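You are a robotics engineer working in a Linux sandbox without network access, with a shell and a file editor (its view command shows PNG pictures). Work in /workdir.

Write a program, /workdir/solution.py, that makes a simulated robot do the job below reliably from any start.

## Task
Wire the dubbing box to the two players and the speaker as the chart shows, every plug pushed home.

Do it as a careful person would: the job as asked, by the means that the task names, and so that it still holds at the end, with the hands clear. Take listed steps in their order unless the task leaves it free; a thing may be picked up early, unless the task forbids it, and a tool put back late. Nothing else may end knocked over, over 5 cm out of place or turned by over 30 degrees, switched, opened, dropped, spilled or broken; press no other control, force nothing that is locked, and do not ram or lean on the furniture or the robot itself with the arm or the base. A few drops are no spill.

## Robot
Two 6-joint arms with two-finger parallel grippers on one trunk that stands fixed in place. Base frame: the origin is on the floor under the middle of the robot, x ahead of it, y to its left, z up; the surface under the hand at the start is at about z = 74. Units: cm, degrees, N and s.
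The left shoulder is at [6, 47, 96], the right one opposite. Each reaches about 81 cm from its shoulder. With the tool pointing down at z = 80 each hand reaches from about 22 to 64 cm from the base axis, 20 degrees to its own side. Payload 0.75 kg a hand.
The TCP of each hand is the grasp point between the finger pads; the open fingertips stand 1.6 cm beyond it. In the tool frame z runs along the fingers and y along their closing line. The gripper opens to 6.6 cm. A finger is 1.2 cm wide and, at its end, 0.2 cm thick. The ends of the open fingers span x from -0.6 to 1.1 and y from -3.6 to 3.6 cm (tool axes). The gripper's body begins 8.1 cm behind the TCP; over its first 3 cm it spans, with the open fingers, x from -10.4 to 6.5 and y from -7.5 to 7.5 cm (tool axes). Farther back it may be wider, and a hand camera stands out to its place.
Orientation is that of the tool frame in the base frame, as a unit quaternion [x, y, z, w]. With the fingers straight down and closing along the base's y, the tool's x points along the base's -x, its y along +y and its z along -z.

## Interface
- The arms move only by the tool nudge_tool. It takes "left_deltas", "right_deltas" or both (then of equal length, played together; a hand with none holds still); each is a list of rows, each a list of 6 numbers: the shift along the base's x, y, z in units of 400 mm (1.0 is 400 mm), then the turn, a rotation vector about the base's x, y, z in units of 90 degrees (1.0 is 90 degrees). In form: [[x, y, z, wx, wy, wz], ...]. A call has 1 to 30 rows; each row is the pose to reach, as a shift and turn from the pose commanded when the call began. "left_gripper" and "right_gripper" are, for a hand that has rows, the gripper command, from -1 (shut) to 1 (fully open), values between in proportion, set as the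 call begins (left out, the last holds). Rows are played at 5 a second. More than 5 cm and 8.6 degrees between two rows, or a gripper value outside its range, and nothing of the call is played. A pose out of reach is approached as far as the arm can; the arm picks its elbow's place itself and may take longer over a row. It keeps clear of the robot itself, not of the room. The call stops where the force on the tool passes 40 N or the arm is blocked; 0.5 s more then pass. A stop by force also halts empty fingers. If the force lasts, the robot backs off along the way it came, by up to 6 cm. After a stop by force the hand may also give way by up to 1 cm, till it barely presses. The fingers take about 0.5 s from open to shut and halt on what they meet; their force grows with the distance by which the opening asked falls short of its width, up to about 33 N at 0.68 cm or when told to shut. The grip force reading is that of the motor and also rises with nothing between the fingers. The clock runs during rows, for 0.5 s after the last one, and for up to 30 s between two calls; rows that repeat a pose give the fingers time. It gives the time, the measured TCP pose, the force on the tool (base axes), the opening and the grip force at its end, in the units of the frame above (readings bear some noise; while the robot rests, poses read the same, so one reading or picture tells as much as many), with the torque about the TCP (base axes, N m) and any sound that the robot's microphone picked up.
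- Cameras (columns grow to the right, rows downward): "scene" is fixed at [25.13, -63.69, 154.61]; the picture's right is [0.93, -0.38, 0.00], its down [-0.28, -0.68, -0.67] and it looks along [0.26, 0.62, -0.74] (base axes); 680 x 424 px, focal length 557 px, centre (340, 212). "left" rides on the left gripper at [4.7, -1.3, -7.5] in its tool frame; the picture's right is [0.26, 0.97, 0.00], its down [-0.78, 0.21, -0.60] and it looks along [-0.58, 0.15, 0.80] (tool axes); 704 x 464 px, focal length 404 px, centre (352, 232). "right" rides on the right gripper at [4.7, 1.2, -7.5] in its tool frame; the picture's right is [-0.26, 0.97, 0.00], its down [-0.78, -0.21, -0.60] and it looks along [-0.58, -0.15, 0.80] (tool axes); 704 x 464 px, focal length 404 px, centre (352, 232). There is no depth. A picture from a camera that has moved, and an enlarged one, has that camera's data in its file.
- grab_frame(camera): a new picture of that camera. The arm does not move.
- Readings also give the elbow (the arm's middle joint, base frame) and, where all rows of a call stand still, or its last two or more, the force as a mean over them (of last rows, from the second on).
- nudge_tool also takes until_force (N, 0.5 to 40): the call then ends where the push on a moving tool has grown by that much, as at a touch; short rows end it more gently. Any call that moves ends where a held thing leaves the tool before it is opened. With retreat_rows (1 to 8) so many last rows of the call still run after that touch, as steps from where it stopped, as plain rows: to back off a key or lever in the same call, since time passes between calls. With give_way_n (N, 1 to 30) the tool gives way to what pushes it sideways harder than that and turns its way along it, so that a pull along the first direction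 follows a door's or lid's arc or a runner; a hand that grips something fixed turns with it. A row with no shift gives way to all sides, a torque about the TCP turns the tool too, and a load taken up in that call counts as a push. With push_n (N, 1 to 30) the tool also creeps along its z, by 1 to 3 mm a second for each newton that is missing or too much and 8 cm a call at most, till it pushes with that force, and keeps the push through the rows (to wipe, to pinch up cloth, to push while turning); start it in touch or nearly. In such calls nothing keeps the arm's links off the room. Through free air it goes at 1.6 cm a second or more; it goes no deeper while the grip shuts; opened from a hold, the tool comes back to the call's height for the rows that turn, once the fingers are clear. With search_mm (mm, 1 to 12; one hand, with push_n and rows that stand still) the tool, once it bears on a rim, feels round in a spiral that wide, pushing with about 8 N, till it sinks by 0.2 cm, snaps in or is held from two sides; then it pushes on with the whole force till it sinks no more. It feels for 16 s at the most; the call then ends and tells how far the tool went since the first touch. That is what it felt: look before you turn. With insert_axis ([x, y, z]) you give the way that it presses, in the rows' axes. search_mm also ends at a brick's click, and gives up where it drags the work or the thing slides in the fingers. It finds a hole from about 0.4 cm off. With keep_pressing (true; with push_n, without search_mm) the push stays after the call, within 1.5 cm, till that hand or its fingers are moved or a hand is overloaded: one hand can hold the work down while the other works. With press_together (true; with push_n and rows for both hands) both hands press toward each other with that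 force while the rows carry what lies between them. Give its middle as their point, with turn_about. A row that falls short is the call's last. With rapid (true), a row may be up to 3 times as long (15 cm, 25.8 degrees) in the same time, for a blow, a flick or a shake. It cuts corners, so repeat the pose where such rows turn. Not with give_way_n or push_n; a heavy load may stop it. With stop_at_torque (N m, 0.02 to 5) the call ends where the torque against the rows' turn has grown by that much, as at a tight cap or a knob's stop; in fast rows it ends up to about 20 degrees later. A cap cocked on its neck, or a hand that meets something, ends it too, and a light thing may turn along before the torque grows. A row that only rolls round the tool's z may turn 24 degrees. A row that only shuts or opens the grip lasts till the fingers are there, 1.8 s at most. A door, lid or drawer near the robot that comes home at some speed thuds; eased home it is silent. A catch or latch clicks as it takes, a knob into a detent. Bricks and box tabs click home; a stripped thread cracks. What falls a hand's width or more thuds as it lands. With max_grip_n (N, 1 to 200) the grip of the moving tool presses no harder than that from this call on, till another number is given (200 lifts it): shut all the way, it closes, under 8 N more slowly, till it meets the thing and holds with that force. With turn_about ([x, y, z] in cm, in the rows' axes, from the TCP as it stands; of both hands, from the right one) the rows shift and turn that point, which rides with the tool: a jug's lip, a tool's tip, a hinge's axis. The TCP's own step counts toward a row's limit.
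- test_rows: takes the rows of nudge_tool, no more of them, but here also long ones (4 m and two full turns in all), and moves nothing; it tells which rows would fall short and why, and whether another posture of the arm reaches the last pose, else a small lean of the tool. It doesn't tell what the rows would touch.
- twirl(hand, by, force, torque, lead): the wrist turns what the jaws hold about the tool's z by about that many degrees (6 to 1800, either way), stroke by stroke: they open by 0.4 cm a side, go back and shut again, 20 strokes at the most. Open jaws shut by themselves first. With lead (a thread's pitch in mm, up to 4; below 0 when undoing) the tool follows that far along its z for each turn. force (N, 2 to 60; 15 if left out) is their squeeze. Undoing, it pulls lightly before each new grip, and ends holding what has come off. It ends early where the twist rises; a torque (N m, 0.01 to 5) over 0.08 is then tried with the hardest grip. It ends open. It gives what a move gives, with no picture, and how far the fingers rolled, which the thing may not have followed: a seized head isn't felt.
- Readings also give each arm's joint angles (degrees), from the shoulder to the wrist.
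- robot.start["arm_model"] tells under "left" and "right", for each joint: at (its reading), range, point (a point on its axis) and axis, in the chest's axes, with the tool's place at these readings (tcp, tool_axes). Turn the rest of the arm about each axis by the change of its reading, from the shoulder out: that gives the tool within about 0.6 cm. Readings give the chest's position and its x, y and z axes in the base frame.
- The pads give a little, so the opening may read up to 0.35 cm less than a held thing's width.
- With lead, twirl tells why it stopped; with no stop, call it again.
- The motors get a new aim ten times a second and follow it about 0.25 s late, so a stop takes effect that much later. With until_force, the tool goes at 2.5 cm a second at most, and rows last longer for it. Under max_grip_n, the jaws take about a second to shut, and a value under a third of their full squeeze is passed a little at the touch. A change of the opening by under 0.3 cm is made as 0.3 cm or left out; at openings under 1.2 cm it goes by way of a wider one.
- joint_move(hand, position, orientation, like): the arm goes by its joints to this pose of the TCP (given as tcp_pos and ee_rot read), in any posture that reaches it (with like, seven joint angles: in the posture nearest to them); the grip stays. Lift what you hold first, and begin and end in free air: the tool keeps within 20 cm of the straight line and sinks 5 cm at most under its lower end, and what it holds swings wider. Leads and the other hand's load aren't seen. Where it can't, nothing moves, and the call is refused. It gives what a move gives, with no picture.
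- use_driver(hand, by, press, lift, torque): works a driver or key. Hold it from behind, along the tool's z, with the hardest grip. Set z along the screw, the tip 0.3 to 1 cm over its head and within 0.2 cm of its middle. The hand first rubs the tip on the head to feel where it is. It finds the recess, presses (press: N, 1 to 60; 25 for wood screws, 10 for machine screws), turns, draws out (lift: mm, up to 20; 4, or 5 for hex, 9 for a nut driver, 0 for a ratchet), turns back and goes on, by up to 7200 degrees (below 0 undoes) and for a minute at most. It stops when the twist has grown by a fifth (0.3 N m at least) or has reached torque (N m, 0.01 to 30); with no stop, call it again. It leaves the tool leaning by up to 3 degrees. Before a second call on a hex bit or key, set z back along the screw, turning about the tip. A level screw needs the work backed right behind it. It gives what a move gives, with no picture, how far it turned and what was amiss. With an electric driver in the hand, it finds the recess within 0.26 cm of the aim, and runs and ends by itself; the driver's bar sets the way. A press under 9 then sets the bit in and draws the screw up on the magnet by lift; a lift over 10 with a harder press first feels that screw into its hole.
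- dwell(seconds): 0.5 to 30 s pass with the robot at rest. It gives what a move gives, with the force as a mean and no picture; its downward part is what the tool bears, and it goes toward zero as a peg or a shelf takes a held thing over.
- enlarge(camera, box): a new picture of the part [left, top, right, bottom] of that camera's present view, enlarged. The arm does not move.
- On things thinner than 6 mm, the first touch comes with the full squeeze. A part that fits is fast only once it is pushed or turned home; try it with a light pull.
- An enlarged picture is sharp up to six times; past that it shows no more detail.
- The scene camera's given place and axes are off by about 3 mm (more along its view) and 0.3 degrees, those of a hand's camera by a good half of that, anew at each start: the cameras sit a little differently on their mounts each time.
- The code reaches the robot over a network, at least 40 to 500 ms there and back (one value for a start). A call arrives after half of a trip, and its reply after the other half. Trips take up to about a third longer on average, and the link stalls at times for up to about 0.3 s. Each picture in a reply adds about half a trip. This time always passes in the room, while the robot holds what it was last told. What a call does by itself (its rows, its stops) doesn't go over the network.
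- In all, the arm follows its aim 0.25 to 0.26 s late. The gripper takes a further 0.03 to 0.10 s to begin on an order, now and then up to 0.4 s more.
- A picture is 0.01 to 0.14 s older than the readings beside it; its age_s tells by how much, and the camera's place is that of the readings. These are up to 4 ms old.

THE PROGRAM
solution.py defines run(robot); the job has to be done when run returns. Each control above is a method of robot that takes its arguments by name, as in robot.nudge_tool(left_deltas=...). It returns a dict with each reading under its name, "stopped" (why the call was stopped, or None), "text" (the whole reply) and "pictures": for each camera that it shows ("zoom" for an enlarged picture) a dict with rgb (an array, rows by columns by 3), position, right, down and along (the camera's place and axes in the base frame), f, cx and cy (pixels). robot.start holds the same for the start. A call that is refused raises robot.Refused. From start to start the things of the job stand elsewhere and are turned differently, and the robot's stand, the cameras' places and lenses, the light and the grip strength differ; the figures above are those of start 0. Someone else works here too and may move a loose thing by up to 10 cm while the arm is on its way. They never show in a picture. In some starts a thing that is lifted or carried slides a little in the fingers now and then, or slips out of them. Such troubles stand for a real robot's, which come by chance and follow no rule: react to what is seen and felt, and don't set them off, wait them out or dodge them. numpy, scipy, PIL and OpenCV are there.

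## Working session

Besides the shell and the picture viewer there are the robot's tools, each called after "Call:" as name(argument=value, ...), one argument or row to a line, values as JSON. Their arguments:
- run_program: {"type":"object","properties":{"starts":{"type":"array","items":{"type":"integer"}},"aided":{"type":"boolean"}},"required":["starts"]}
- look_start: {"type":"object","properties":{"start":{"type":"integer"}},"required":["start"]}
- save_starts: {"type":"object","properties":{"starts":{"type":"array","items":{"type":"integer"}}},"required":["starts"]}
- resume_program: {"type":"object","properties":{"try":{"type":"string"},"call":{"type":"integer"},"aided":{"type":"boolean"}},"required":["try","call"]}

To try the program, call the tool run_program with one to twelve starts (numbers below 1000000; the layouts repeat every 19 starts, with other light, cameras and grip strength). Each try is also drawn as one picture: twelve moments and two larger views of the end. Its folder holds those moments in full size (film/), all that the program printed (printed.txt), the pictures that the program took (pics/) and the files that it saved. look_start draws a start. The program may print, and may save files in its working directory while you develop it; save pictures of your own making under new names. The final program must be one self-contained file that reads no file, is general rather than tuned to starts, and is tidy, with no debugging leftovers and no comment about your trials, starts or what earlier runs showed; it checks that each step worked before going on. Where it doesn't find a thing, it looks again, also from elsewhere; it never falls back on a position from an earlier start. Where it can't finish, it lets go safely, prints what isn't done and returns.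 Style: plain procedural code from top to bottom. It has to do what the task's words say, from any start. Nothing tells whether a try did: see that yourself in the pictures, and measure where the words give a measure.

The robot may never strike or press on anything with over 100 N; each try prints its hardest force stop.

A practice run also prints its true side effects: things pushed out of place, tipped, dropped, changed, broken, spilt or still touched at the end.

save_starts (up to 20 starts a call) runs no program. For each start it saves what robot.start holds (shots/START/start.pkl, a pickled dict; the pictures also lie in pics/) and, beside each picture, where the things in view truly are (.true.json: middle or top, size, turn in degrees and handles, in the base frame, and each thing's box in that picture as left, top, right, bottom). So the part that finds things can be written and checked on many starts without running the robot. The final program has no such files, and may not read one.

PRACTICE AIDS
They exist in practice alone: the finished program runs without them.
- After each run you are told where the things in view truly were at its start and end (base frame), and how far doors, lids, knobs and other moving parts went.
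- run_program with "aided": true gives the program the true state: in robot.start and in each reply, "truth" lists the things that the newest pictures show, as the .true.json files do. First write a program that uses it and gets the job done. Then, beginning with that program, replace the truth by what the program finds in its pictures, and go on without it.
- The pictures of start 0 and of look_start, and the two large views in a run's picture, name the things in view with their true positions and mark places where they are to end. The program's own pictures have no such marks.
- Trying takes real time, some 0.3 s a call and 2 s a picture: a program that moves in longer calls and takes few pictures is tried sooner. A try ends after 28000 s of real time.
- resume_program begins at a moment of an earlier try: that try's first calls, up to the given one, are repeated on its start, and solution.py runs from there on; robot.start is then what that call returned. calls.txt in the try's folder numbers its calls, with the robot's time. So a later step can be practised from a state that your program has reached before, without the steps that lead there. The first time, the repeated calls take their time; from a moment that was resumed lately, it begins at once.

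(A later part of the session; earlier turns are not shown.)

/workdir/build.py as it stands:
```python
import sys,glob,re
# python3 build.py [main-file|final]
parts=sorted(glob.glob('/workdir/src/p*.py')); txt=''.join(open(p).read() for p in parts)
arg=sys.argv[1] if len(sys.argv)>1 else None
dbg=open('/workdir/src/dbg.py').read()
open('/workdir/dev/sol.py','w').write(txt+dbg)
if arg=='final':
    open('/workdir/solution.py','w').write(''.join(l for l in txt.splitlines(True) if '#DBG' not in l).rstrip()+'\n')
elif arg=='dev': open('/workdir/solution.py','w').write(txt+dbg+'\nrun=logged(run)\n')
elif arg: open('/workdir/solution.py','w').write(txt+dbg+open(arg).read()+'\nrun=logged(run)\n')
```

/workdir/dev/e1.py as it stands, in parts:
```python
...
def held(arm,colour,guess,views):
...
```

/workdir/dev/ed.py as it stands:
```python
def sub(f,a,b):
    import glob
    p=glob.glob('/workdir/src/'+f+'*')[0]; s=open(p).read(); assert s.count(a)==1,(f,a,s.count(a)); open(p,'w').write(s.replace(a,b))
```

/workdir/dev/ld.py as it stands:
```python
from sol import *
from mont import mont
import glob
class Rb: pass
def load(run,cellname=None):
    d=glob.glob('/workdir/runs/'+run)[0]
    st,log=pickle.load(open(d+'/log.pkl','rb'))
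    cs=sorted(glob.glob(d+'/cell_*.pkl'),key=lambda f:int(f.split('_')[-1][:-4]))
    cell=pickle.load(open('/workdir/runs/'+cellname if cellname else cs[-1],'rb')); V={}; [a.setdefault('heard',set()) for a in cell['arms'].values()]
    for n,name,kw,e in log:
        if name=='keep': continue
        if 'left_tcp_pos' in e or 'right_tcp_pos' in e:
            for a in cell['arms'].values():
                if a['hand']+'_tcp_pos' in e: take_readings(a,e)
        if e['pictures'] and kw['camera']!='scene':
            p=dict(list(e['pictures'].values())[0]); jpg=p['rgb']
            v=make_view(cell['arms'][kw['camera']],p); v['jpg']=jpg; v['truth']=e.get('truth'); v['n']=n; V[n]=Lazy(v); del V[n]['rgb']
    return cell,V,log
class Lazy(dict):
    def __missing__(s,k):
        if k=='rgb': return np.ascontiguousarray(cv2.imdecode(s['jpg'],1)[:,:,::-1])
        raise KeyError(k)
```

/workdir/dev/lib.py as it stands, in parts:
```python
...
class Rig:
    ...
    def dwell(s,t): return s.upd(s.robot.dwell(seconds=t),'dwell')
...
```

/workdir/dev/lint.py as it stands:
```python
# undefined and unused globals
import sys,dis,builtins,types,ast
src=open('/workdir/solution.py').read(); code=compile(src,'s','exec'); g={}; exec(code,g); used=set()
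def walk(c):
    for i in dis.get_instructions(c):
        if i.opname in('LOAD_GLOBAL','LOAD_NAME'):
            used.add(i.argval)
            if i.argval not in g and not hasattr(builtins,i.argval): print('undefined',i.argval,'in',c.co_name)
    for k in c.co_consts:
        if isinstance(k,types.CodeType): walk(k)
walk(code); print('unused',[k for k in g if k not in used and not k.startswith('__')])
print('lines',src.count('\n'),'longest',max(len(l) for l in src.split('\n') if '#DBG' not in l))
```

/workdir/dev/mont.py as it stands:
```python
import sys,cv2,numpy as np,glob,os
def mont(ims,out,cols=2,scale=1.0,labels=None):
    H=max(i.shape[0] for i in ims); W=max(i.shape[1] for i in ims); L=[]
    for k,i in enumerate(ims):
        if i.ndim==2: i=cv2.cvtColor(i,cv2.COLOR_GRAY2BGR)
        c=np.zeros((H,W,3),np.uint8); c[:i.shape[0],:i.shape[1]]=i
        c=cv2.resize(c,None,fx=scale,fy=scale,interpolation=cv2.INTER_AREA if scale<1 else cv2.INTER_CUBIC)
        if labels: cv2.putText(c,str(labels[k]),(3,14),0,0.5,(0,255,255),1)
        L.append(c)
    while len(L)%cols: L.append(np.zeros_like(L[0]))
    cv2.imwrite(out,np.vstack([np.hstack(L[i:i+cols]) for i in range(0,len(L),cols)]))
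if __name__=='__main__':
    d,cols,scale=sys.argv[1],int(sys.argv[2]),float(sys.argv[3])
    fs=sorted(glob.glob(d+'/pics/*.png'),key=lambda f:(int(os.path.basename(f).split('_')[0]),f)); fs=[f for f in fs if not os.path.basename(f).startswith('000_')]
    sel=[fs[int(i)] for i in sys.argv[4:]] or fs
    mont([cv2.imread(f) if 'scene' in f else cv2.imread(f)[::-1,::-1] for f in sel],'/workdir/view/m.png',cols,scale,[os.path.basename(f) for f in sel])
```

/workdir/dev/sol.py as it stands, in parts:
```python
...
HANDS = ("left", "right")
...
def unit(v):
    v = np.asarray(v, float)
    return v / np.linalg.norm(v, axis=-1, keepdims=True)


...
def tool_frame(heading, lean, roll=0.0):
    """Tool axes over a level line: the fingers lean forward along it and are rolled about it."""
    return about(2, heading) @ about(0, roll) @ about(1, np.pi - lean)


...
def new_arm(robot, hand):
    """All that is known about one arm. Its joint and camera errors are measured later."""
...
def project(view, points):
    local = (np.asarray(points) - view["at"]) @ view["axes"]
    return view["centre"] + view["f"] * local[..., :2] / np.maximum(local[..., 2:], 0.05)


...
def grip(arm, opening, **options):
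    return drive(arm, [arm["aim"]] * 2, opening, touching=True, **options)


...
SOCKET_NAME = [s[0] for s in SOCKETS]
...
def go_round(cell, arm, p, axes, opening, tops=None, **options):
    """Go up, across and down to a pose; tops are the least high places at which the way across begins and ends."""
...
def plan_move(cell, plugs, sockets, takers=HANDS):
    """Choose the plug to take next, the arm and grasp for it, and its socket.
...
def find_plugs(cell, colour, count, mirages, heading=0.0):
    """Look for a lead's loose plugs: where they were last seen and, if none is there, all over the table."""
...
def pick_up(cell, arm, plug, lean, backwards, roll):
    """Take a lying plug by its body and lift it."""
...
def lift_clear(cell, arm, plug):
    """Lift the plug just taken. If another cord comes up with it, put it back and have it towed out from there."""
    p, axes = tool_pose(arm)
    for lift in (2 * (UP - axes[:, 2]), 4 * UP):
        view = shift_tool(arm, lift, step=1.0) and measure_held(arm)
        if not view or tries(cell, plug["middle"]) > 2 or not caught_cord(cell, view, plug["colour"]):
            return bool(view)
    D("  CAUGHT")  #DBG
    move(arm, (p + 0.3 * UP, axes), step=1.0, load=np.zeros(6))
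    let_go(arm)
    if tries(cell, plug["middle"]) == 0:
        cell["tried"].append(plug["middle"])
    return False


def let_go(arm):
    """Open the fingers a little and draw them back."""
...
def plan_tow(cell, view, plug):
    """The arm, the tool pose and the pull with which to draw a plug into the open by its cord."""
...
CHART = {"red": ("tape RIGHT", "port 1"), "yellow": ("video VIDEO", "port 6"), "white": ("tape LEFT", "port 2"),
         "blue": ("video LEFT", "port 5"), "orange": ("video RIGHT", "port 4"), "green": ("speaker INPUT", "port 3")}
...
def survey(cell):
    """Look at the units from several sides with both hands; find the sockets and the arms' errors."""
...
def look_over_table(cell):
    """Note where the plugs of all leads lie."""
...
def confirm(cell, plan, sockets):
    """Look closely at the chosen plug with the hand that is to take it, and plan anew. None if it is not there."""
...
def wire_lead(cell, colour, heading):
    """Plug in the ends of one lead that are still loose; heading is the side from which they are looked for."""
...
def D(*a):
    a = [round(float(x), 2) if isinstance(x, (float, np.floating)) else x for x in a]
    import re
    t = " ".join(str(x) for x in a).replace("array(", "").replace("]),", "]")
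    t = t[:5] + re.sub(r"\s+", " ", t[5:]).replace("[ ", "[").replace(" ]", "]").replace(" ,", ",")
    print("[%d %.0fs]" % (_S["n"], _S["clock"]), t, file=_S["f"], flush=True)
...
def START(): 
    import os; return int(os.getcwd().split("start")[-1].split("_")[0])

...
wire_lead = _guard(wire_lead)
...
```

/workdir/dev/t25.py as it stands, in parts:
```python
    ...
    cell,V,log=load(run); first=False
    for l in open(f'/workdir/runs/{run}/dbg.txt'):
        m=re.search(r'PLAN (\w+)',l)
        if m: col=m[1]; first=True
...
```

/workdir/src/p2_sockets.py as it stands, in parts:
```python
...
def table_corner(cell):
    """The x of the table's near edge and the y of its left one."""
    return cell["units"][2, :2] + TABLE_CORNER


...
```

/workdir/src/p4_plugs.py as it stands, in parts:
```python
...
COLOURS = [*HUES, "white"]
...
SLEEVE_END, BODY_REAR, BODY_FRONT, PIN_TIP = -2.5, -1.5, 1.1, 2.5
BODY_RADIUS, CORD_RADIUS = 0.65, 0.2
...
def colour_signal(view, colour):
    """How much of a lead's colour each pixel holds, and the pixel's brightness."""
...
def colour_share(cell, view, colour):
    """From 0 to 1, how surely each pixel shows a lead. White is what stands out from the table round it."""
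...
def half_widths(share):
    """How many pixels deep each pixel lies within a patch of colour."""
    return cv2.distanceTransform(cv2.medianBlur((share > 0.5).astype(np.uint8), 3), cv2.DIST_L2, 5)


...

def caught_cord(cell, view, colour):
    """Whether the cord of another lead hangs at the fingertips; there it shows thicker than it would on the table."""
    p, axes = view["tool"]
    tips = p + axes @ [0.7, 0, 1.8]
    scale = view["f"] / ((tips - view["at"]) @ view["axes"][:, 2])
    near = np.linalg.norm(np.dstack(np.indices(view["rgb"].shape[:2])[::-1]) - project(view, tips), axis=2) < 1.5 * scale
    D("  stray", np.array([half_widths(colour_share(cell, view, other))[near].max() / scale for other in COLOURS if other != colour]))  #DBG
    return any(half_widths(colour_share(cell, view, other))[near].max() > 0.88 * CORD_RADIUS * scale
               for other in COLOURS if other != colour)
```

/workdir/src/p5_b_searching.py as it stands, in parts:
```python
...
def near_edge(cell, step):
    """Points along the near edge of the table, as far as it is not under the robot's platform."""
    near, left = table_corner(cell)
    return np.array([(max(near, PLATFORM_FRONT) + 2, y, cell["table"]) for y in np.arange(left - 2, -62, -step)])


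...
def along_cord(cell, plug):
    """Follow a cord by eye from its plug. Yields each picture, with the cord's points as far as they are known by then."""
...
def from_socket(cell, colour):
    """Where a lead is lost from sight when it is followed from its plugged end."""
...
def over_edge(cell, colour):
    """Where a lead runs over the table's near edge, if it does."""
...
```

View /workdir/view/m.png

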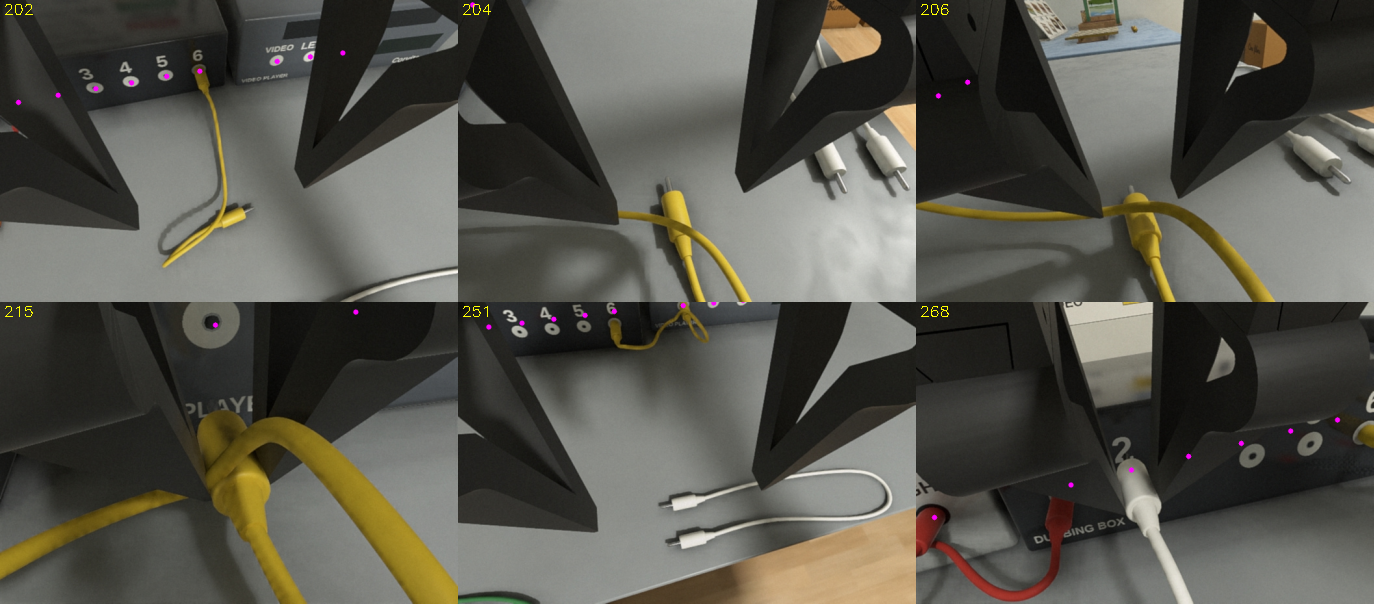

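```bash
cd /workdir && PYTHONPATH=dev python3 - <<'EOF'
s = open('src/p4_plugs.py').read()
s = s[:s.index('def caught_cord')] + '''def caught_cord(cell, view, held):
    """Whether a cord hangs at the fingertips beside the held plug; there it shows thicker than it would on the table."""
    p, axes = view["tool"]
    tips = p + axes @ [0.7, 0, 1.8]
    scale = view["f"] / ((tips - view["at"]) @ view["axes"][:, 2])
    pixels = np.dstack(np.indices(view["rgb"].shape[:2])[::-1])
    near = np.linalg.norm(pixels - project(view, tips), axis=2) < 1.5 * scale
    beside = np.ones(near.shape, np.uint8)
    for along in np.arange(SLEEVE_END - 1, BODY_FRONT + 0.1, 0.2):
        point = p + axes @ (held["middle"] + along * held["axis"])
        radius = (BODY_RADIUS + 0.05) * view["f"] / ((point - view["at"]) @ view["axes"][:, 2])
        cv2.circle(beside, project(view, point).astype(int).tolist(), int(radius), 0, -1)
    widths = [half_widths(colour_share(cell, view, colour) * (beside if colour == held["colour"] else 1))[near].max()
              for colour in COLOURS]
    D("  stray", np.array(widths) / scale)  #DBG
    return max(widths) > 0.88 * CORD_RADIUS * scale
'''
open('src/p4_plugs.py','w').write(s)
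from ed import *
sub('p5_c','caught_cord(cell, view, plug["colour"])','caught_cord(cell, view, arm["held"])')
EOF
python3 build.py dev; cat > dev/t28.py <<'EOF'
import sys,re; sys.path.insert(0,'/workdir/dev')
from ld import *
import sol
got=[]; sol.D=lambda *a: got.append(a[1])
out=[];tot=0
for run in sys.argv[1:]:
    run=run.split('/')[-1]; cell,V,log=load(run); first=False
    for l in open(f'/workdir/runs/{run}/dbg.txt'):
        m=re.search(r'PLAN (\w+)',l)
        if m: col=m[1]; first=True
        m=re.search(r'^\[(\d+) \S+ +held \[(.*?)\] lean (\S+) skew (\S+) match (\S+)',l)
        if m and first and int(m[1])<1000:
            first=False
            if float(m[5])<.6: continue
            le=np.radians(float(m[3])); held={'colour':col,'middle':np.array(m[2].split(),float),'axis':unit([-np.cos(le),float(m[4]),np.sin(le)])}
            v=V[int(m[1])]; v=dict(v,rgb=v['rgb']); caught_cord(cell,v,held); r=got[-1][COLOURS.index(col)]; tot+=1
            if r>0.1: out.append((r,'%s:%s %.2f'%(run[9:],m[1],r),cv2.resize(v['rgb'][60:460,150:550],(200,200),interpolation=cv2.INTER_AREA)))
    del V,log
out.sort(key=lambda o:-o[0]); print(tot,len(out),[round(float(o[0]),2) for o in out])
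im=np.zeros((600,1400,3),np.uint8)
for i,(r,t,a) in enumerate(out[:21]):
    cv2.putText(a,t,(2,12),0,.45,(255,255,0)); im[200*(i//7):200*(i//7+1),200*(i%7):200*(i%7+1)]=a
cv2.imwrite('/workdir/view/m.png',im[:,:,::-1])
EOF
python3 dev/t28.py runs/024_* runs/022_start1{00,02,07,10,11}
```

```text
270 97 [0.42, 0.4, 0.37, 0.36, 0.34, 0.33, 0.32, 0.32, 0.32, 0.31, 0.31, 0.31, 0.3, 0.29, 0.27, 0.27, 0.27, 0.26, 0.26, 0.26, 0.26, 0.25, 0.25, 0.25, 0.24, 0.24, 0.24, 0.24, 0.24, 0.24, 0.23, 0.23, 0.23, 0.23, 0.22, 0.22, 0.21, 0.21, 0.21, 0.21, 0.2, 0.2, 0.2, 0.2, 0.2, 0.19, 0.18, 0.18, 0.17, 0.16, 0.16, 0.16, 0.16, 0.16, 0.16, 0.16, 0.15, 0.15, 0.15, 0.15, 0.15, 0.15, 0.14, 0.14, 0.14, 0.14, 0.14, 0.14, 0.14, 0.13, 0.13, 0.13, 0.13, 0.13, 0.13, 0.12, 0.12, 0.12, 0.12, 0.12, 0.12, 0.12, 0.12, 0.11, 0.11, 0.11, 0.11, 0.11, 0.11, 0.11, 0.11, 0.11, 0.1, 0.1, 0.1, 0.1, 0.1]
```

View /workdir/view/m.png

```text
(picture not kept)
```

```bash
cd /workdir && python3 - <<'EOF'
s = open('src/p4_plugs.py').read()
s = s[:s.index('def caught_cord')] + '''def caught_cord(cell, view, held):
    """Whether a cord hangs at the fingertips beside the held plug; there it shows thicker than it would on the table."""
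    p, axes = view["tool"]
    pixels = np.dstack(np.indices(view["rgb"].shape[:2])[::-1])

    def scale(point):
        return view["f"] / ((p + axes @ point - view["at"]) @ view["axes"][:, 2])

    def around(point, radius):
        return np.linalg.norm(pixels - project(view, p + axes @ point), axis=2) < radius * scale(point)

    tips, shares = np.array([0.7, 0, 1.8]), {colour: colour_share(cell, view, colour) for colour in COLOURS}
    plug = np.any([around(held["middle"] + s * held["axis"], 0.72) for s in np.linspace(SLEEVE_END - 1, BODY_FRONT, 14)], 0)
    signal = colour_signal(view, held["colour"])[0]
    shares[held["colour"]] *= ~plug & (signal > 0.4 * np.median(signal[around(held["middle"], 0.5)]))   # no sheen on the fingers
    widths = np.array([half_widths(share)[around(tips, 1.5)].max() for share in shares.values()]) / scale(tips)
    D("  stray", widths)  #DBG
    return widths.max() > 0.88 * CORD_RADIUS
'''
open('src/p4_plugs.py','w').write(s)
EOF
python3 build.py dev; python3 dev/t28.py runs/024_* runs/022_start1{00,02,07,10,11}
```

```text
270 19 [0.42, 0.31, 0.3, 0.26, 0.25, 0.23, 0.22, 0.22, 0.2, 0.2, 0.16, 0.16, 0.15, 0.14, 0.14, 0.13, 0.12, 0.12, 0.11]
```

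View /workdir/view/m.png

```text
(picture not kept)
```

```bash
cd /workdir && cat > dev/e9.py <<'EOF'

def run(robot):
    global TIME_LIMIT
    TIME_LIMIT = 800
    cell = {"arms": {hand: new_arm(robot, hand) for hand in HANDS}, "table": 74.0, "views": [], "plugged": {},
            "wiring": {colour: [SOCKET_NAME.index(name) for name in names] for colour, names in CHART.items()},
            "last seen": {colour: [] for colour in CHART}}
    survey(cell)
    look_over_table(cell)
    colour = {191: "orange", 194: "orange", 200: "white", 4: "white", 6: "blue"}.get(START(), "green")
    both = cell["wiring"][colour]
    if START() not in (198, 203):
        cell["wiring"][colour] = both[:1] if START() in (190, 196) else both[1:]
        wire_lead(cell, colour, 0.0)
        k = cell["wiring"][colour][0]
        cell["wiring"][colour] = both
        rest = [j for j in both if j != k]
        plan = confirm(cell, plan_move(cell, find_plugs(cell, colour, 1, []), rest), rest)
        arm = plan["arm"]
        if pick_up(cell, arm, plan["plug"], *plan["grasp"]):
            y = np.clip(cell["sockets"][k][1], -22, 22)
            D("DROP", go_round(cell, arm, np.array([table_corner(cell)[0] - 2.2, y, 90]), tool_frame(-arm["side"] * np.pi / 2, 0.0), 0))
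            grip(arm, 6)
            robot.dwell(seconds=2)
            let_go(arm)
    wire_lead(cell, colour, 0.0)
    D("END", cell["plugged"])
EOF
python3 build.py dev/e9.py && python3 dev/lint.py | head; cat > dev/t29.py <<'EOF'
import sys; sys.path.insert(0,'/workdir/dev')
from ld import *
import sol
cell,V,log=load('024_start192'); cell.update(tried=[],snags=0)
v=dict(V[1077],rgb=V[1077]['rgb']); sol.look_down=lambda *a: v
for c in COLOURS: print(c,over_edge(cell,c) is not None)
pl=over_edge(cell,'green')
for view,cord in along_cord(cell,pl): print(len(cord),plan_tow(cell,pl,view,cord)[1::2])
print(near_edge(cell,9)[1::2], from_socket(cell,'green'))
EOF
python3 dev/t29.py
```

```text
unused ['KEEP', 'LOAD']
lines 1886 longest 228
red False
orange False
yellow False
[0 0s]   cord end [23.61 -20.63 74.42] [-1. -0.01 0.] 8
green True
blue False
white False
[0 0s]   cord end [23.61 -20.63 74.42] [-1. -0.01 0.] 8
[0 0s]   tow 12 (np.float64(0.30000001192092896), 2)
[0 0s]   pull 1.92 [25.61 -20.58 74.42] [22.55 8.21 0.]
12 (array([ 25.36, -20.58,  75.82]), array([22.55,  8.21,  0.  ]))
[[ 23.61  24.96  74.12]
 [ 23.61   6.96  74.12]
 [ 23.61 -11.04  74.12]
 [ 23.61 -29.04  74.12]
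 [ 23.61 -47.04  74.12]] None
```

Call:
run_program(
  starts=[198,192,194,196,208,190,191,200,4,6],
  aided=true,
)

```text
start 198: the program ran to its end; ended at 209 s after 145 calls; force stops 0; side effects: none; picture: runs/025_start198/film.png
truly, at the start (base frame, cm): green lead middle [22.9, 1.3, 74.3]; green plug middle [24.4, 22.8, 74.6], turned 3.0 degrees; white lead middle [27.9, -37.4, 74.3]; white plug middle [22.8, -24.4, 74.6], turned 13.0 degrees; white plug middle [26.7, -23.5, 74.6], turned 12.0 degrees; red lead middle [34.9, -32.9, 74.7]; red plug middle [33.6, -23.2, 74.7], turned -6.0 degrees; red plug middle [37.6, -23.9, 74.6], turned -10.0 degrees; yellow lead middle [26.8, -42.4, 74.4]; yellow plug middle [22.6, -33.1, 74.9], turned 28.0 degrees; yellow plug middle [27.0, -33.1, 74.6], turned 9.0 degrees; blue lead middle [45.5, 9.1, 74.3]; blue plug middle [41.4, 22.7, 74.6], turned 9.0 degrees; blue plug middle [45.4, 23.4, 74.6], turned 9.0 degrees; orange lead middle [31.4, 7.8, 74.3]; orange plug middle [30.1, 26.9, 74.6], turned -1.0 degrees
truly, at the end (base frame, cm): green lead middle [30.1, 7.3, 74.8]; green plug middle [18.6, 23.3, 74.7], turned 162.0 degrees; green plug middle [49.9, 14.5, 78.2], turned -90.0 degrees; white lead middle [27.9, -37.4, 74.3]; white plug middle [22.8, -24.4, 74.6], turned 13.0 degrees; white plug middle [26.7, -23.5, 74.6], turned 12.0 degrees; red lead middle [34.9, -32.9, 74.7]; red plug middle [33.6, -23.2, 74.7], turned -6.0 degrees; red plug middle [37.6, -23.9, 74.6], turned -10.0 degrees; yellow lead middle [26.8, -42.4, 74.4]; yellow plug middle [22.6, -33.1, 74.9], turned 28.0 degrees; yellow plug middle [27.0, -33.1, 74.6], turned 9.0 degrees; blue lead middle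 [45.5, 9.1, 74.3]; blue plug middle [41.4, 22.7, 74.6], turned 9.0 degrees; blue plug middle [45.4, 23.4, 74.6], turned 9.0 degrees; orange lead middle [31.4, 7.8, 74.3]

start 192: the program ran to its end; ended at 717 s after 418 calls; force stops 0; side effects: none; picture: runs/025_start192/film.png
truly, at the start (base frame, cm): green lead middle [32.1, -3.9, 74.4]; green plug middle [24.4, 16.2, 74.6], turned 17.0 degrees; green plug middle [28.2, 17.3, 74.6], turned 17.0 degrees; white lead middle [43.9, -33.5, 74.3]; white plug middle [41.5, -20.3, 74.6], turned 1.0 degrees; white plug middle [43.1, -19.4, 74.6], turned 11.0 degrees; red lead middle [51.4, -47.9, 74.6]; red plug middle [47.8, -39.2, 74.8], turned 26.0 degrees; red plug middle [51.6, -38.4, 74.6], turned 10.0 degrees; yellow lead middle [31.9, -44.1, 74.4]; yellow plug middle [33.8, -34.5, 74.8], turned -15.0 degrees; yellow plug middle [37.7, -36.4, 74.6], turned -27.0 degrees; blue lead middle [38.6, 10.8, 74.4]; blue plug middle [43.5, 24.3, 74.6], turned -29.0 degrees; blue plug middle [47.0, 22.4, 74.6], turned -29.0 degrees; orange lead middle [33.0, 7.9, 74.5]
truly, at the end (base frame, cm): green lead middle [41.8, -4.9, 75.2]; green plug middle [54.7, 17.3, 78.2], turned 97.0 degrees; green plug middle [55.0, -21.6, 78.2], turned 90.0 degrees; white lead middle [43.8, -33.5, 74.3]; white plug middle [41.4, -20.3, 74.7], turned 1.0 degrees; white plug middle [43.1, -19.4, 74.7], turned 11.0 degrees; red lead middle [51.4, -47.9, 74.6]; red plug middle [47.8, -39.2, 74.8], turned 25.0 degrees; red plug middle [51.6, -38.4, 74.6], turned 10.0 degrees; yellow lead middle [31.9, -44.1, 74.4]; yellow plug middle [33.8, -34.5, 74.8], turned -15.0 degrees; yellow plug middle [37.7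, -36.4, 74.6], turned -27.0 degrees; blue lead middle [35.9, -16.5, 74.6]; blue plug middle [38.5, -2.4, 74.7], turned 162.0 degrees; blue plug middle [39.5, -3.9, 74.7], turned 160.0 degrees; orange lead middle [36.6, -14.7, 74.8]

start 194: the program ran to its end; ended at 575 s after 345 calls; force stops 0; side effects: none; picture: runs/025_start194/film.png
truly, at the start (base frame, cm): green lead middle [36.5, 5.5, 74.3]; green plug middle [31.4, 26.4, 74.6], turned 10.0 degrees; green plug middle [35.4, 27.0, 74.6], turned 10.0 degrees; white lead middle [35.8, -49.3, 74.3]; white plug middle [32.1, -35.9, 74.6], turned 8.0 degrees; white plug middle [36.2, -35.4, 74.6], turned 8.0 degrees; red lead middle [46.9, -40.1, 74.5]; red plug middle [48.0, -30.5, 74.8], turned -13.0 degrees; red plug middle [51.7, -32.0, 74.6], turned -22.0 degrees; yellow lead middle [37.4, -35.1, 74.9]; yellow plug middle [36.0, -25.4, 74.6], turned -5.0 degrees; yellow plug middle [40.0, -25.8, 74.6], turned -5.0 degrees; blue lead middle [49.6, 17.4, 74.3]; blue plug middle [50.8, 31.7, 74.6], turned 4.0 degrees; orange lead middle [46.9, -0.4, 74.3]; orange plug middle [44.5, 18.5, 74.6], turned 3.0 degrees
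truly, at the end (base frame, cm): green lead middle [35.9, 5.1, 74.3]; white lead middle [35.8, -49.3, 74.3]; white plug middle [32.1, -35.9, 74.6], turned 8.0 degrees; white plug middle [36.2, -35.4, 74.7], turned 8.0 degrees; red lead middle [46.9, -40.1, 74.5]; red plug middle [48.0, -30.5, 74.8], turned -13.0 degrees; red plug middle [51.7, -32.0, 74.6], turned -22.0 degrees; yellow lead middle [37.5, -35.1, 74.9]; yellow plug middle [35.4, -25.4, 74.6], turned 2.0 degrees; yellow plug middle [40.0, -25.8, 74.6], turned -5.0 degrees; blue lead middle [49.7, 17.4, 74.3]; blue plug middle [46.8, 31.4, 74.6], turned 4.0 degrees; blue plug middle [50.8, 31.7, 74.6], turned 4.0 degrees; orange lead middle [35.0, -16.8, 70.1]; orange plug middle [59.9, -20.5, 78.2], turned 89.0 degrees; orange plug middle [25.0, -16.3, 46.3], turned 80.0 degrees

start 196: the program ran to its end; ended at 479 s after 263 calls; force stops 0; side effects: none; picture: runs/025_start196/film.png
truly, at the start (base frame, cm): green lead middle [28.9, -4.0, 74.0]; green plug middle [30.8, 17.3, 74.6], turned -10.0 degrees; green plug middle [34.8, 16.6, 74.6], turned -10.0 degrees; white lead middle [30.4, -49.6, 74.3]; white plug middle [29.3, -35.8, 74.6], turned -2.0 degrees; white plug middle [33.3, -35.9, 74.6], turned -2.0 degrees; red lead middle [51.8, -31.0, 74.5]; red plug middle [47.1, -22.6, 74.8], turned 23.0 degrees; red plug middle [51.0, -21.6, 74.6], turned 14.0 degrees; yellow lead middle [41.0, -43.3, 74.4]; yellow plug middle [39.8, -33.6, 74.8], turned 3.0 degrees; yellow plug middle [44.0, -34.1, 74.6], turned -8.0 degrees; blue lead middle [49.0, 11.6, 74.4]; blue plug middle [48.2, 25.9, 74.6], turned -5.0 degrees; blue plug middle [52.2, 25.5, 74.6],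 turned -5.0 degrees; orange lead middle [46.6, 5.4, 74.3]
truly, at the end (base frame, cm): green lead middle [32.4, 12.4, 65.1]; green plug middle [55.8, 14.7, 78.2], turned -75.0 degrees; green plug middle [25.1, 11.8, 32.9], turned 77.0 degrees; white lead middle [30.4, -49.6, 74.3]; white plug middle [29.3, -35.8, 74.6], turned -2.0 degrees; red lead middle [51.8, -31.0, 74.5]; red plug middle [47.1, -22.6, 74.8], turned 23.0 degrees; red plug middle [51.0, -21.6, 74.6], turned 14.0 degrees; yellow lead middle [41.0, -43.3, 74.4]; yellow plug middle [39.8, -33.6, 74.8], turned 3.0 degrees; blue lead middle [49.1, 11.6, 74.4]; blue plug middle [48.3, 25.9, 74.7], turned -4.0 degrees; blue plug middle [52.3, 25.5, 74.7], turned -5.0 degrees; orange lead middle [46.7, 5.4, 74.3]; orange plug middle [39.6, 23.2, 74.7], turned 15.0 degrees; orange plug middle [43.6, 24.3, 74.7], turned 22.0 degrees

start 208: the program ran to its end; ended at 435 s after 289 calls; force stops 0; side effects: none; picture: runs/025_start208/film.png
truly, at the start (base frame, cm): green lead middle [22.0, 2.1, 71.7]; green plug middle [23.4, 22.7, 74.6], turned -14.0 degrees; green plug middle [27.6, 22.0, 74.6], turned -10.0 degrees; white lead middle [23.6, -44.2, 74.3]; white plug middle [25.3, -30.4, 74.6], turned -14.0 degrees; white plug middle [29.2, -31.4, 74.6], turned -14.0 degrees; red lead middle [48.9, -26.6, 74.5]; red plug middle [42.3, -19.7, 74.8], turned 37.0 degrees; red plug middle [45.8, -17.7, 74.6], turned 29.0 degrees; yellow lead middle [36.7, -31.9, 74.4]; yellow plug middle [31.1, -23.8, 74.8], turned 31.0 degrees; yellow plug middle [35.2, -22.3, 74.6], turned 19.0 degrees; blue lead middle [46.2, 14.4, 74.3]; blue plug middle [44.9, 28.6, 74.6],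 turned -2.0 degrees; blue plug middle [48.9, 28.4, 74.6], turned -2.0 degrees; orange lead middle [35.3, 12.2, 74.3]
truly, at the end (base frame, cm): green lead middle [43.4, 1.4, 75.8]; green plug middle [54.9, 20.1, 78.2], turned -89.0 degrees; white lead middle [23.6, -44.2, 74.3]; white plug middle [25.3, -30.4, 74.6], turned -14.0 degrees; white plug middle [29.2, -31.4, 74.6], turned -14.0 degrees; red lead middle [48.9, -26.6, 74.5]; red plug middle [42.3, -19.7, 74.8], turned 37.0 degrees; yellow lead middle [36.7, -31.9, 74.4]; yellow plug middle [31.1, -23.8, 74.8], turned 31.0 degrees; yellow plug middle [35.2, -22.3, 74.6], turned 19.0 degrees; blue lead middle [46.2, 14.4, 74.3]; blue plug middle [44.9, 28.6, 74.6], turned -2.0 degrees; blue plug middle [48.9, 28.4, 74.7], turned -2.0 degrees; orange lead middle [35.4, 12.2, 74.3]; orange plug middle [35.3, 31.3, 74.7], turned -1.0 degrees; orange plug middle [39.2, 31.0, 74.7], turned -4.0 degrees

start 190: the program ran to its end; ended at 280 s after 184 calls; force stops 1, the hardest at 40 N; side effects: none; picture: runs/025_start190/film.png
truly, at the start (base frame, cm): green lead middle [28.1, 3.8, 74.3]; green plug middle [26.6, 25.2, 74.6], turned 0.0 degrees; green plug middle [30.6, 25.1, 74.6], turned 0.0 degrees; white lead middle [43.5, -18.2, 74.4]; white plug middle [34.3, -7.6, 74.6], turned 33.0 degrees; white plug middle [37.7, -5.5, 74.6], turned 32.0 degrees; red lead middle [46.3, -28.5, 75.1]; red plug middle [43.2, -19.4, 74.6], turned 2.0 degrees; red plug middle [47.3, -19.1, 75.0], turned 42.0 degrees; yellow lead middle [47.3, -14.9, 74.6]; yellow plug middle [47.8, -5.1, 74.6], turned -15.0 degrees; yellow plug middle [51.8, -6.2, 74.6], turned -15.0 degrees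; blue lead middle [49.2, 12.5, 74.5]; blue plug middle [46.5, 26.3, 74.6], turned 7.0 degrees; blue plug middle [50.5, 26.7, 74.6], turned 7.0 degrees; orange lead middle [47.0, 22.4, 74.3]
truly, at the end (base frame, cm): green lead middle [48.4, 2.7, 75.8]; green plug middle [54.9, 29.5, 78.2], turned -89.0 degrees; green plug middle [54.9, -6.5, 78.2], turned 88.0 degrees; white lead middle [43.6, -18.5, 74.5]; white plug middle [34.3, -7.6, 74.7], turned 33.0 degrees; white plug middle [38.0, -6.0, 74.7], turned 35.0 degrees; red lead middle [47.5, -26.1, 75.0]; red plug middle [43.0, -19.1, 74.6], turned 3.0 degrees; red plug middle [47.9, -15.4, 74.7], turned -7.0 degrees; yellow lead middle [47.3, -14.9, 74.5]; yellow plug middle [47.8, -5.1, 74.7], turned -10.0 degrees; yellow plug middle [51.7, -6.2, 74.7], turned -15.0 degrees; blue lead middle [49.2, 12.5, 74.5]; blue plug middle [46.5, 26.3, 74.6], turned 7.0 degrees; blue plug middle [50.5, 26.7, 74.6], turned 7.0 degrees; orange lead middle [47.0, 22.4, 74.3]

start 191: the program ran to its end; ended at 608 s after 345 calls; force stops 0; side effects: none; picture: runs/025_start191/film.png
truly, at the start (base frame, cm): green lead middle [28.3, 4.2, 74.3]; green plug middle [25.9, 25.5, 74.6], turned 3.0 degrees; green plug middle [29.9, 25.6, 74.6], turned 3.0 degrees; white lead middle [42.1, -24.5, 74.3]; white plug middle [34.3, -12.9, 74.6], turned 27.0 degrees; white plug middle [37.8, -11.1, 74.6], turned 27.0 degrees; red lead middle [50.3, -27.8, 74.9]; red plug middle [43.6, -20.8, 74.6], turned 27.0 degrees; red plug middle [47.1, -19.0, 74.6], turned 28.0 degrees; yellow lead middle [31.2, -31.1, 74.4]; yellow plug middle [30.6, -21.3, 74.8], turned -1.0 degrees; yellow plug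 middle [34.8, -22.0, 74.6], turned -11.0 degrees; blue lead middle [44.3, 11.9, 74.3]; blue plug middle [43.5, 26.1, 74.6], turned -2.0 degrees; blue plug middle [47.5, 25.9, 74.6], turned -3.0 degrees; orange lead middle [46.4, 18.2, 74.4]
truly, at the end (base frame, cm): green lead middle [30.5, -1.1, 74.3]; green plug middle [25.4, 16.7, 74.7], turned 5.0 degrees; green plug middle [30.0, 23.2, 74.7], turned 3.0 degrees; white lead middle [43.3, -24.1, 74.3]; white plug middle [40.0, -11.2, 74.7], turned 9.0 degrees; red lead middle [50.3, -27.8, 74.9]; red plug middle [43.6, -20.8, 74.7], turned 27.0 degrees; red plug middle [47.1, -19.0, 74.7], turned 28.0 degrees; yellow lead middle [31.2, -31.4, 74.5]; yellow plug middle [31.1, -22.0, 74.8], turned -6.0 degrees; yellow plug middle [34.8, -22.0, 74.7], turned -11.0 degrees; blue lead middle [43.4, 12.5, 74.3]; blue plug middle [42.7, 26.1, 74.7], turned 3.0 degrees; blue plug middle [44.1, 27.1, 74.7], turned 2.0 degrees; orange lead middle [37.8, -12.1, 75.2]; orange plug middle [19.3, -13.2, 65.0], turned -10.0 degrees

start 200: the program ran to its end; ended at 514 s after 308 calls; force stops 0; side effects: none; picture: runs/025_start200/film.png
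truly, at the start (base frame, cm): green lead middle [28.6, 5.8, 74.3]; green plug middle [26.5, 27.2, 74.6], turned 2.0 degrees; green plug middle [30.5, 27.2, 74.6], turned 2.0 degrees; white lead middle [41.2, -30.1, 74.3]; white plug middle [36.9, -16.7, 74.6], turned 9.0 degrees; white plug middle [40.9, -16.2, 74.6], turned 9.0 degrees; red lead middle [44.3, -37.7, 75.1]; red plug middle [44.2, -28.2, 74.7], turned -16.0 degrees; red plug middle [48.0, -29.1, 74.6], turned -12.0 degrees; yellow lead middle [36.6, -45.9, 74.4]; yellow plug middle [34.4, -36.3, 74.9], turned 8.0 degrees; yellow plug middle [38.7, -36.5, 74.6], turned -5.0 degrees; blue lead middle [43.2, 10.8, 74.3]; blue plug middle [42.3, 25.1, 74.6], turned -7.0 degrees; blue plug middle [46.3, 24.7, 74.6], turned -7.0 degrees; orange lead middle [34.3, 12.9, 74.4]
truly, at the end (base frame, cm): green lead middle [28.6, 5.8, 74.3]; green plug middle [26.5, 27.2, 74.6], turned 2.0 degrees; green plug middle [30.5, 27.2, 74.6], turned 2.0 degrees; white lead middle [37.4, -20.5, 75.1]; white plug middle [20.3, -19.7, 69.6], turned -8.0 degrees; white plug middle [54.9, -12.5, 78.2], turned -89.0 degrees; red lead middle [43.9, -37.7, 74.5]; red plug middle [43.7, -28.2, 74.8], turned -1.0 degrees; red plug middle [47.6, -29.0, 74.7], turned -13.0 degrees; yellow lead middle [36.6, -45.9, 74.4]; yellow plug middle [34.4, -36.3, 74.9], turned 8.0 degrees; yellow plug middle [38.7, -36.5, 74.7], turned -5.0 degrees; blue lead middle [43.2, 10.8, 74.3]; blue plug middle [42.3, 25.1, 74.6], turned -7.0 degrees; blue plug middle [46.3, 24.7, 74.6], turned -7.0 degrees; orange lead middle [34.3, 12.9, 74.4]

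start 4: the program ran to its end; ended at 714 s after 478 calls; force stops 0; side effects: none; picture: runs/025_start4/film.png
truly, at the start (base frame, cm): green lead middle [36.5, 5.5, 74.3]; green plug middle [31.4, 26.4, 74.6], turned 10.0 degrees; green plug middle [35.4, 27.0, 74.6], turned 10.0 degrees; white lead middle [35.8, -49.3, 74.3]; white plug middle [32.1, -35.9, 74.6], turned 8.0 degrees; white plug middle [36.2, -35.4, 74.6], turned 8.0 degrees; red lead middle [46.9, -40.1, 74.5]; red plug middle [48.0, -30.5, 74.8], turned -13.0 degrees; red plug middle [51.7, -32.0, 74.6], turned -22.0 degrees; yellow lead middle [37.4, -35.1, 74.9]; yellow plug middle [36.0, -25.4, 74.6], turned -5.0 degrees; yellow plug middle [40.0, -25.8, 74.6], turned -5.0 degrees; blue lead middle [49.6, 17.4, 74.3]; blue plug middle [46.8, 31.4, 74.6], turned 4.0 degrees; blue plug middle [50.8, 31.7, 74.6], turned 4.0 degrees; orange lead middle [46.9, -0.4, 74.3]
truly, at the end (base frame, cm): green lead middle [36.5, 5.6, 74.3]; white lead middle [38.2, -14.0, 74.6]; white plug middle [24.6, -13.1, 64.0], turned 115.0 degrees; white plug middle [59.9, -12.5, 78.2], turned -89.0 degrees; red lead middle [46.9, -40.1, 74.5]; red plug middle [48.0, -30.5, 74.8], turned -13.0 degrees; red plug middle [51.7, -32.0, 74.6], turned -22.0 degrees; yellow lead middle [38.0, -35.2, 74.5]; yellow plug middle [37.2, -25.9, 74.8], turned 3.0 degrees; yellow plug middle [39.9, -25.6, 74.7], turned -4.0 degrees; blue lead middle [49.6, 17.4, 74.3]; blue plug middle [46.8, 31.4, 74.6], turned 4.0 degrees; blue plug middle [50.8, 31.7, 74.6], turned 4.0 degrees; orange lead middle [46.9, -0.4, 74.3]; orange plug middle [44.5, 18.5, 74.6], turned 3.0 degrees; orange plug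 middle [48.5, 18.7, 74.6], turned 3.0 degrees

start 6: the program ran to its end; ended at 440 s after 277 calls; force stops 0; side effects: none; picture: runs/025_start6/film.png
truly, at the start (base frame, cm): green lead middle [28.9, -4.0, 74.0]; green plug middle [30.9, 17.3, 74.6], turned -10.0 degrees; green plug middle [34.8, 16.6, 74.6], turned -10.0 degrees; white lead middle [30.4, -49.6, 74.3]; white plug middle [29.3, -35.8, 74.6], turned -2.0 degrees; white plug middle [33.3, -36.0, 74.6], turned -2.0 degrees; red lead middle [51.8, -31.0, 74.5]; red plug middle [47.1, -22.6, 74.8], turned 23.0 degrees; red plug middle [51.0, -21.6, 74.6], turned 14.0 degrees; yellow lead middle [41.0, -43.4, 74.4]; yellow plug middle [39.7, -33.6, 74.8], turned 3.0 degrees; yellow plug middle [44.0, -34.1, 74.6], turned -8.0 degrees; blue lead middle [49.1, 11.6, 74.4]; blue plug middle [48.2, 25.8, 74.6], turned -5.0 degrees; blue plug middle [52.2, 25.5, 74.6], turned -5.0 degrees; orange lead middle [46.6, 5.4, 74.3]
truly, at the end (base frame, cm): green lead middle [28.9, -3.9, 74.0]; green plug middle [34.8, 16.7, 74.7], turned -10.0 degrees; white lead middle [30.4, -49.6, 74.3]; white plug middle [29.3, -35.8, 74.6], turned -2.0 degrees; white plug middle [33.3, -36.0, 74.6], turned -2.0 degrees; red lead middle [52.0, -31.2, 74.4]; red plug middle [45.8, -23.7, 74.9], turned 38.0 degrees; red plug middle [51.1, -21.6, 74.7], turned 14.0 degrees; yellow lead middle [41.0, -43.5, 74.5]; yellow plug middle [39.6, -33.9, 74.8], turned 6.0 degrees; yellow plug middle [44.0, -34.1, 74.7], turned -8.0 degrees; blue lead middle [38.9, -22.9, 74.5]; blue plug middle [59.9, -29.5, 78.2], turned -89.0 degrees; blue plug middle [24.5, -21.9, 63.2], turned 72.0 degrees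; orange lead middle [48.6, 15.3, 75.5]; orange plug middle [38.5, 23.3, 74.7], turned 0.0 degrees
```

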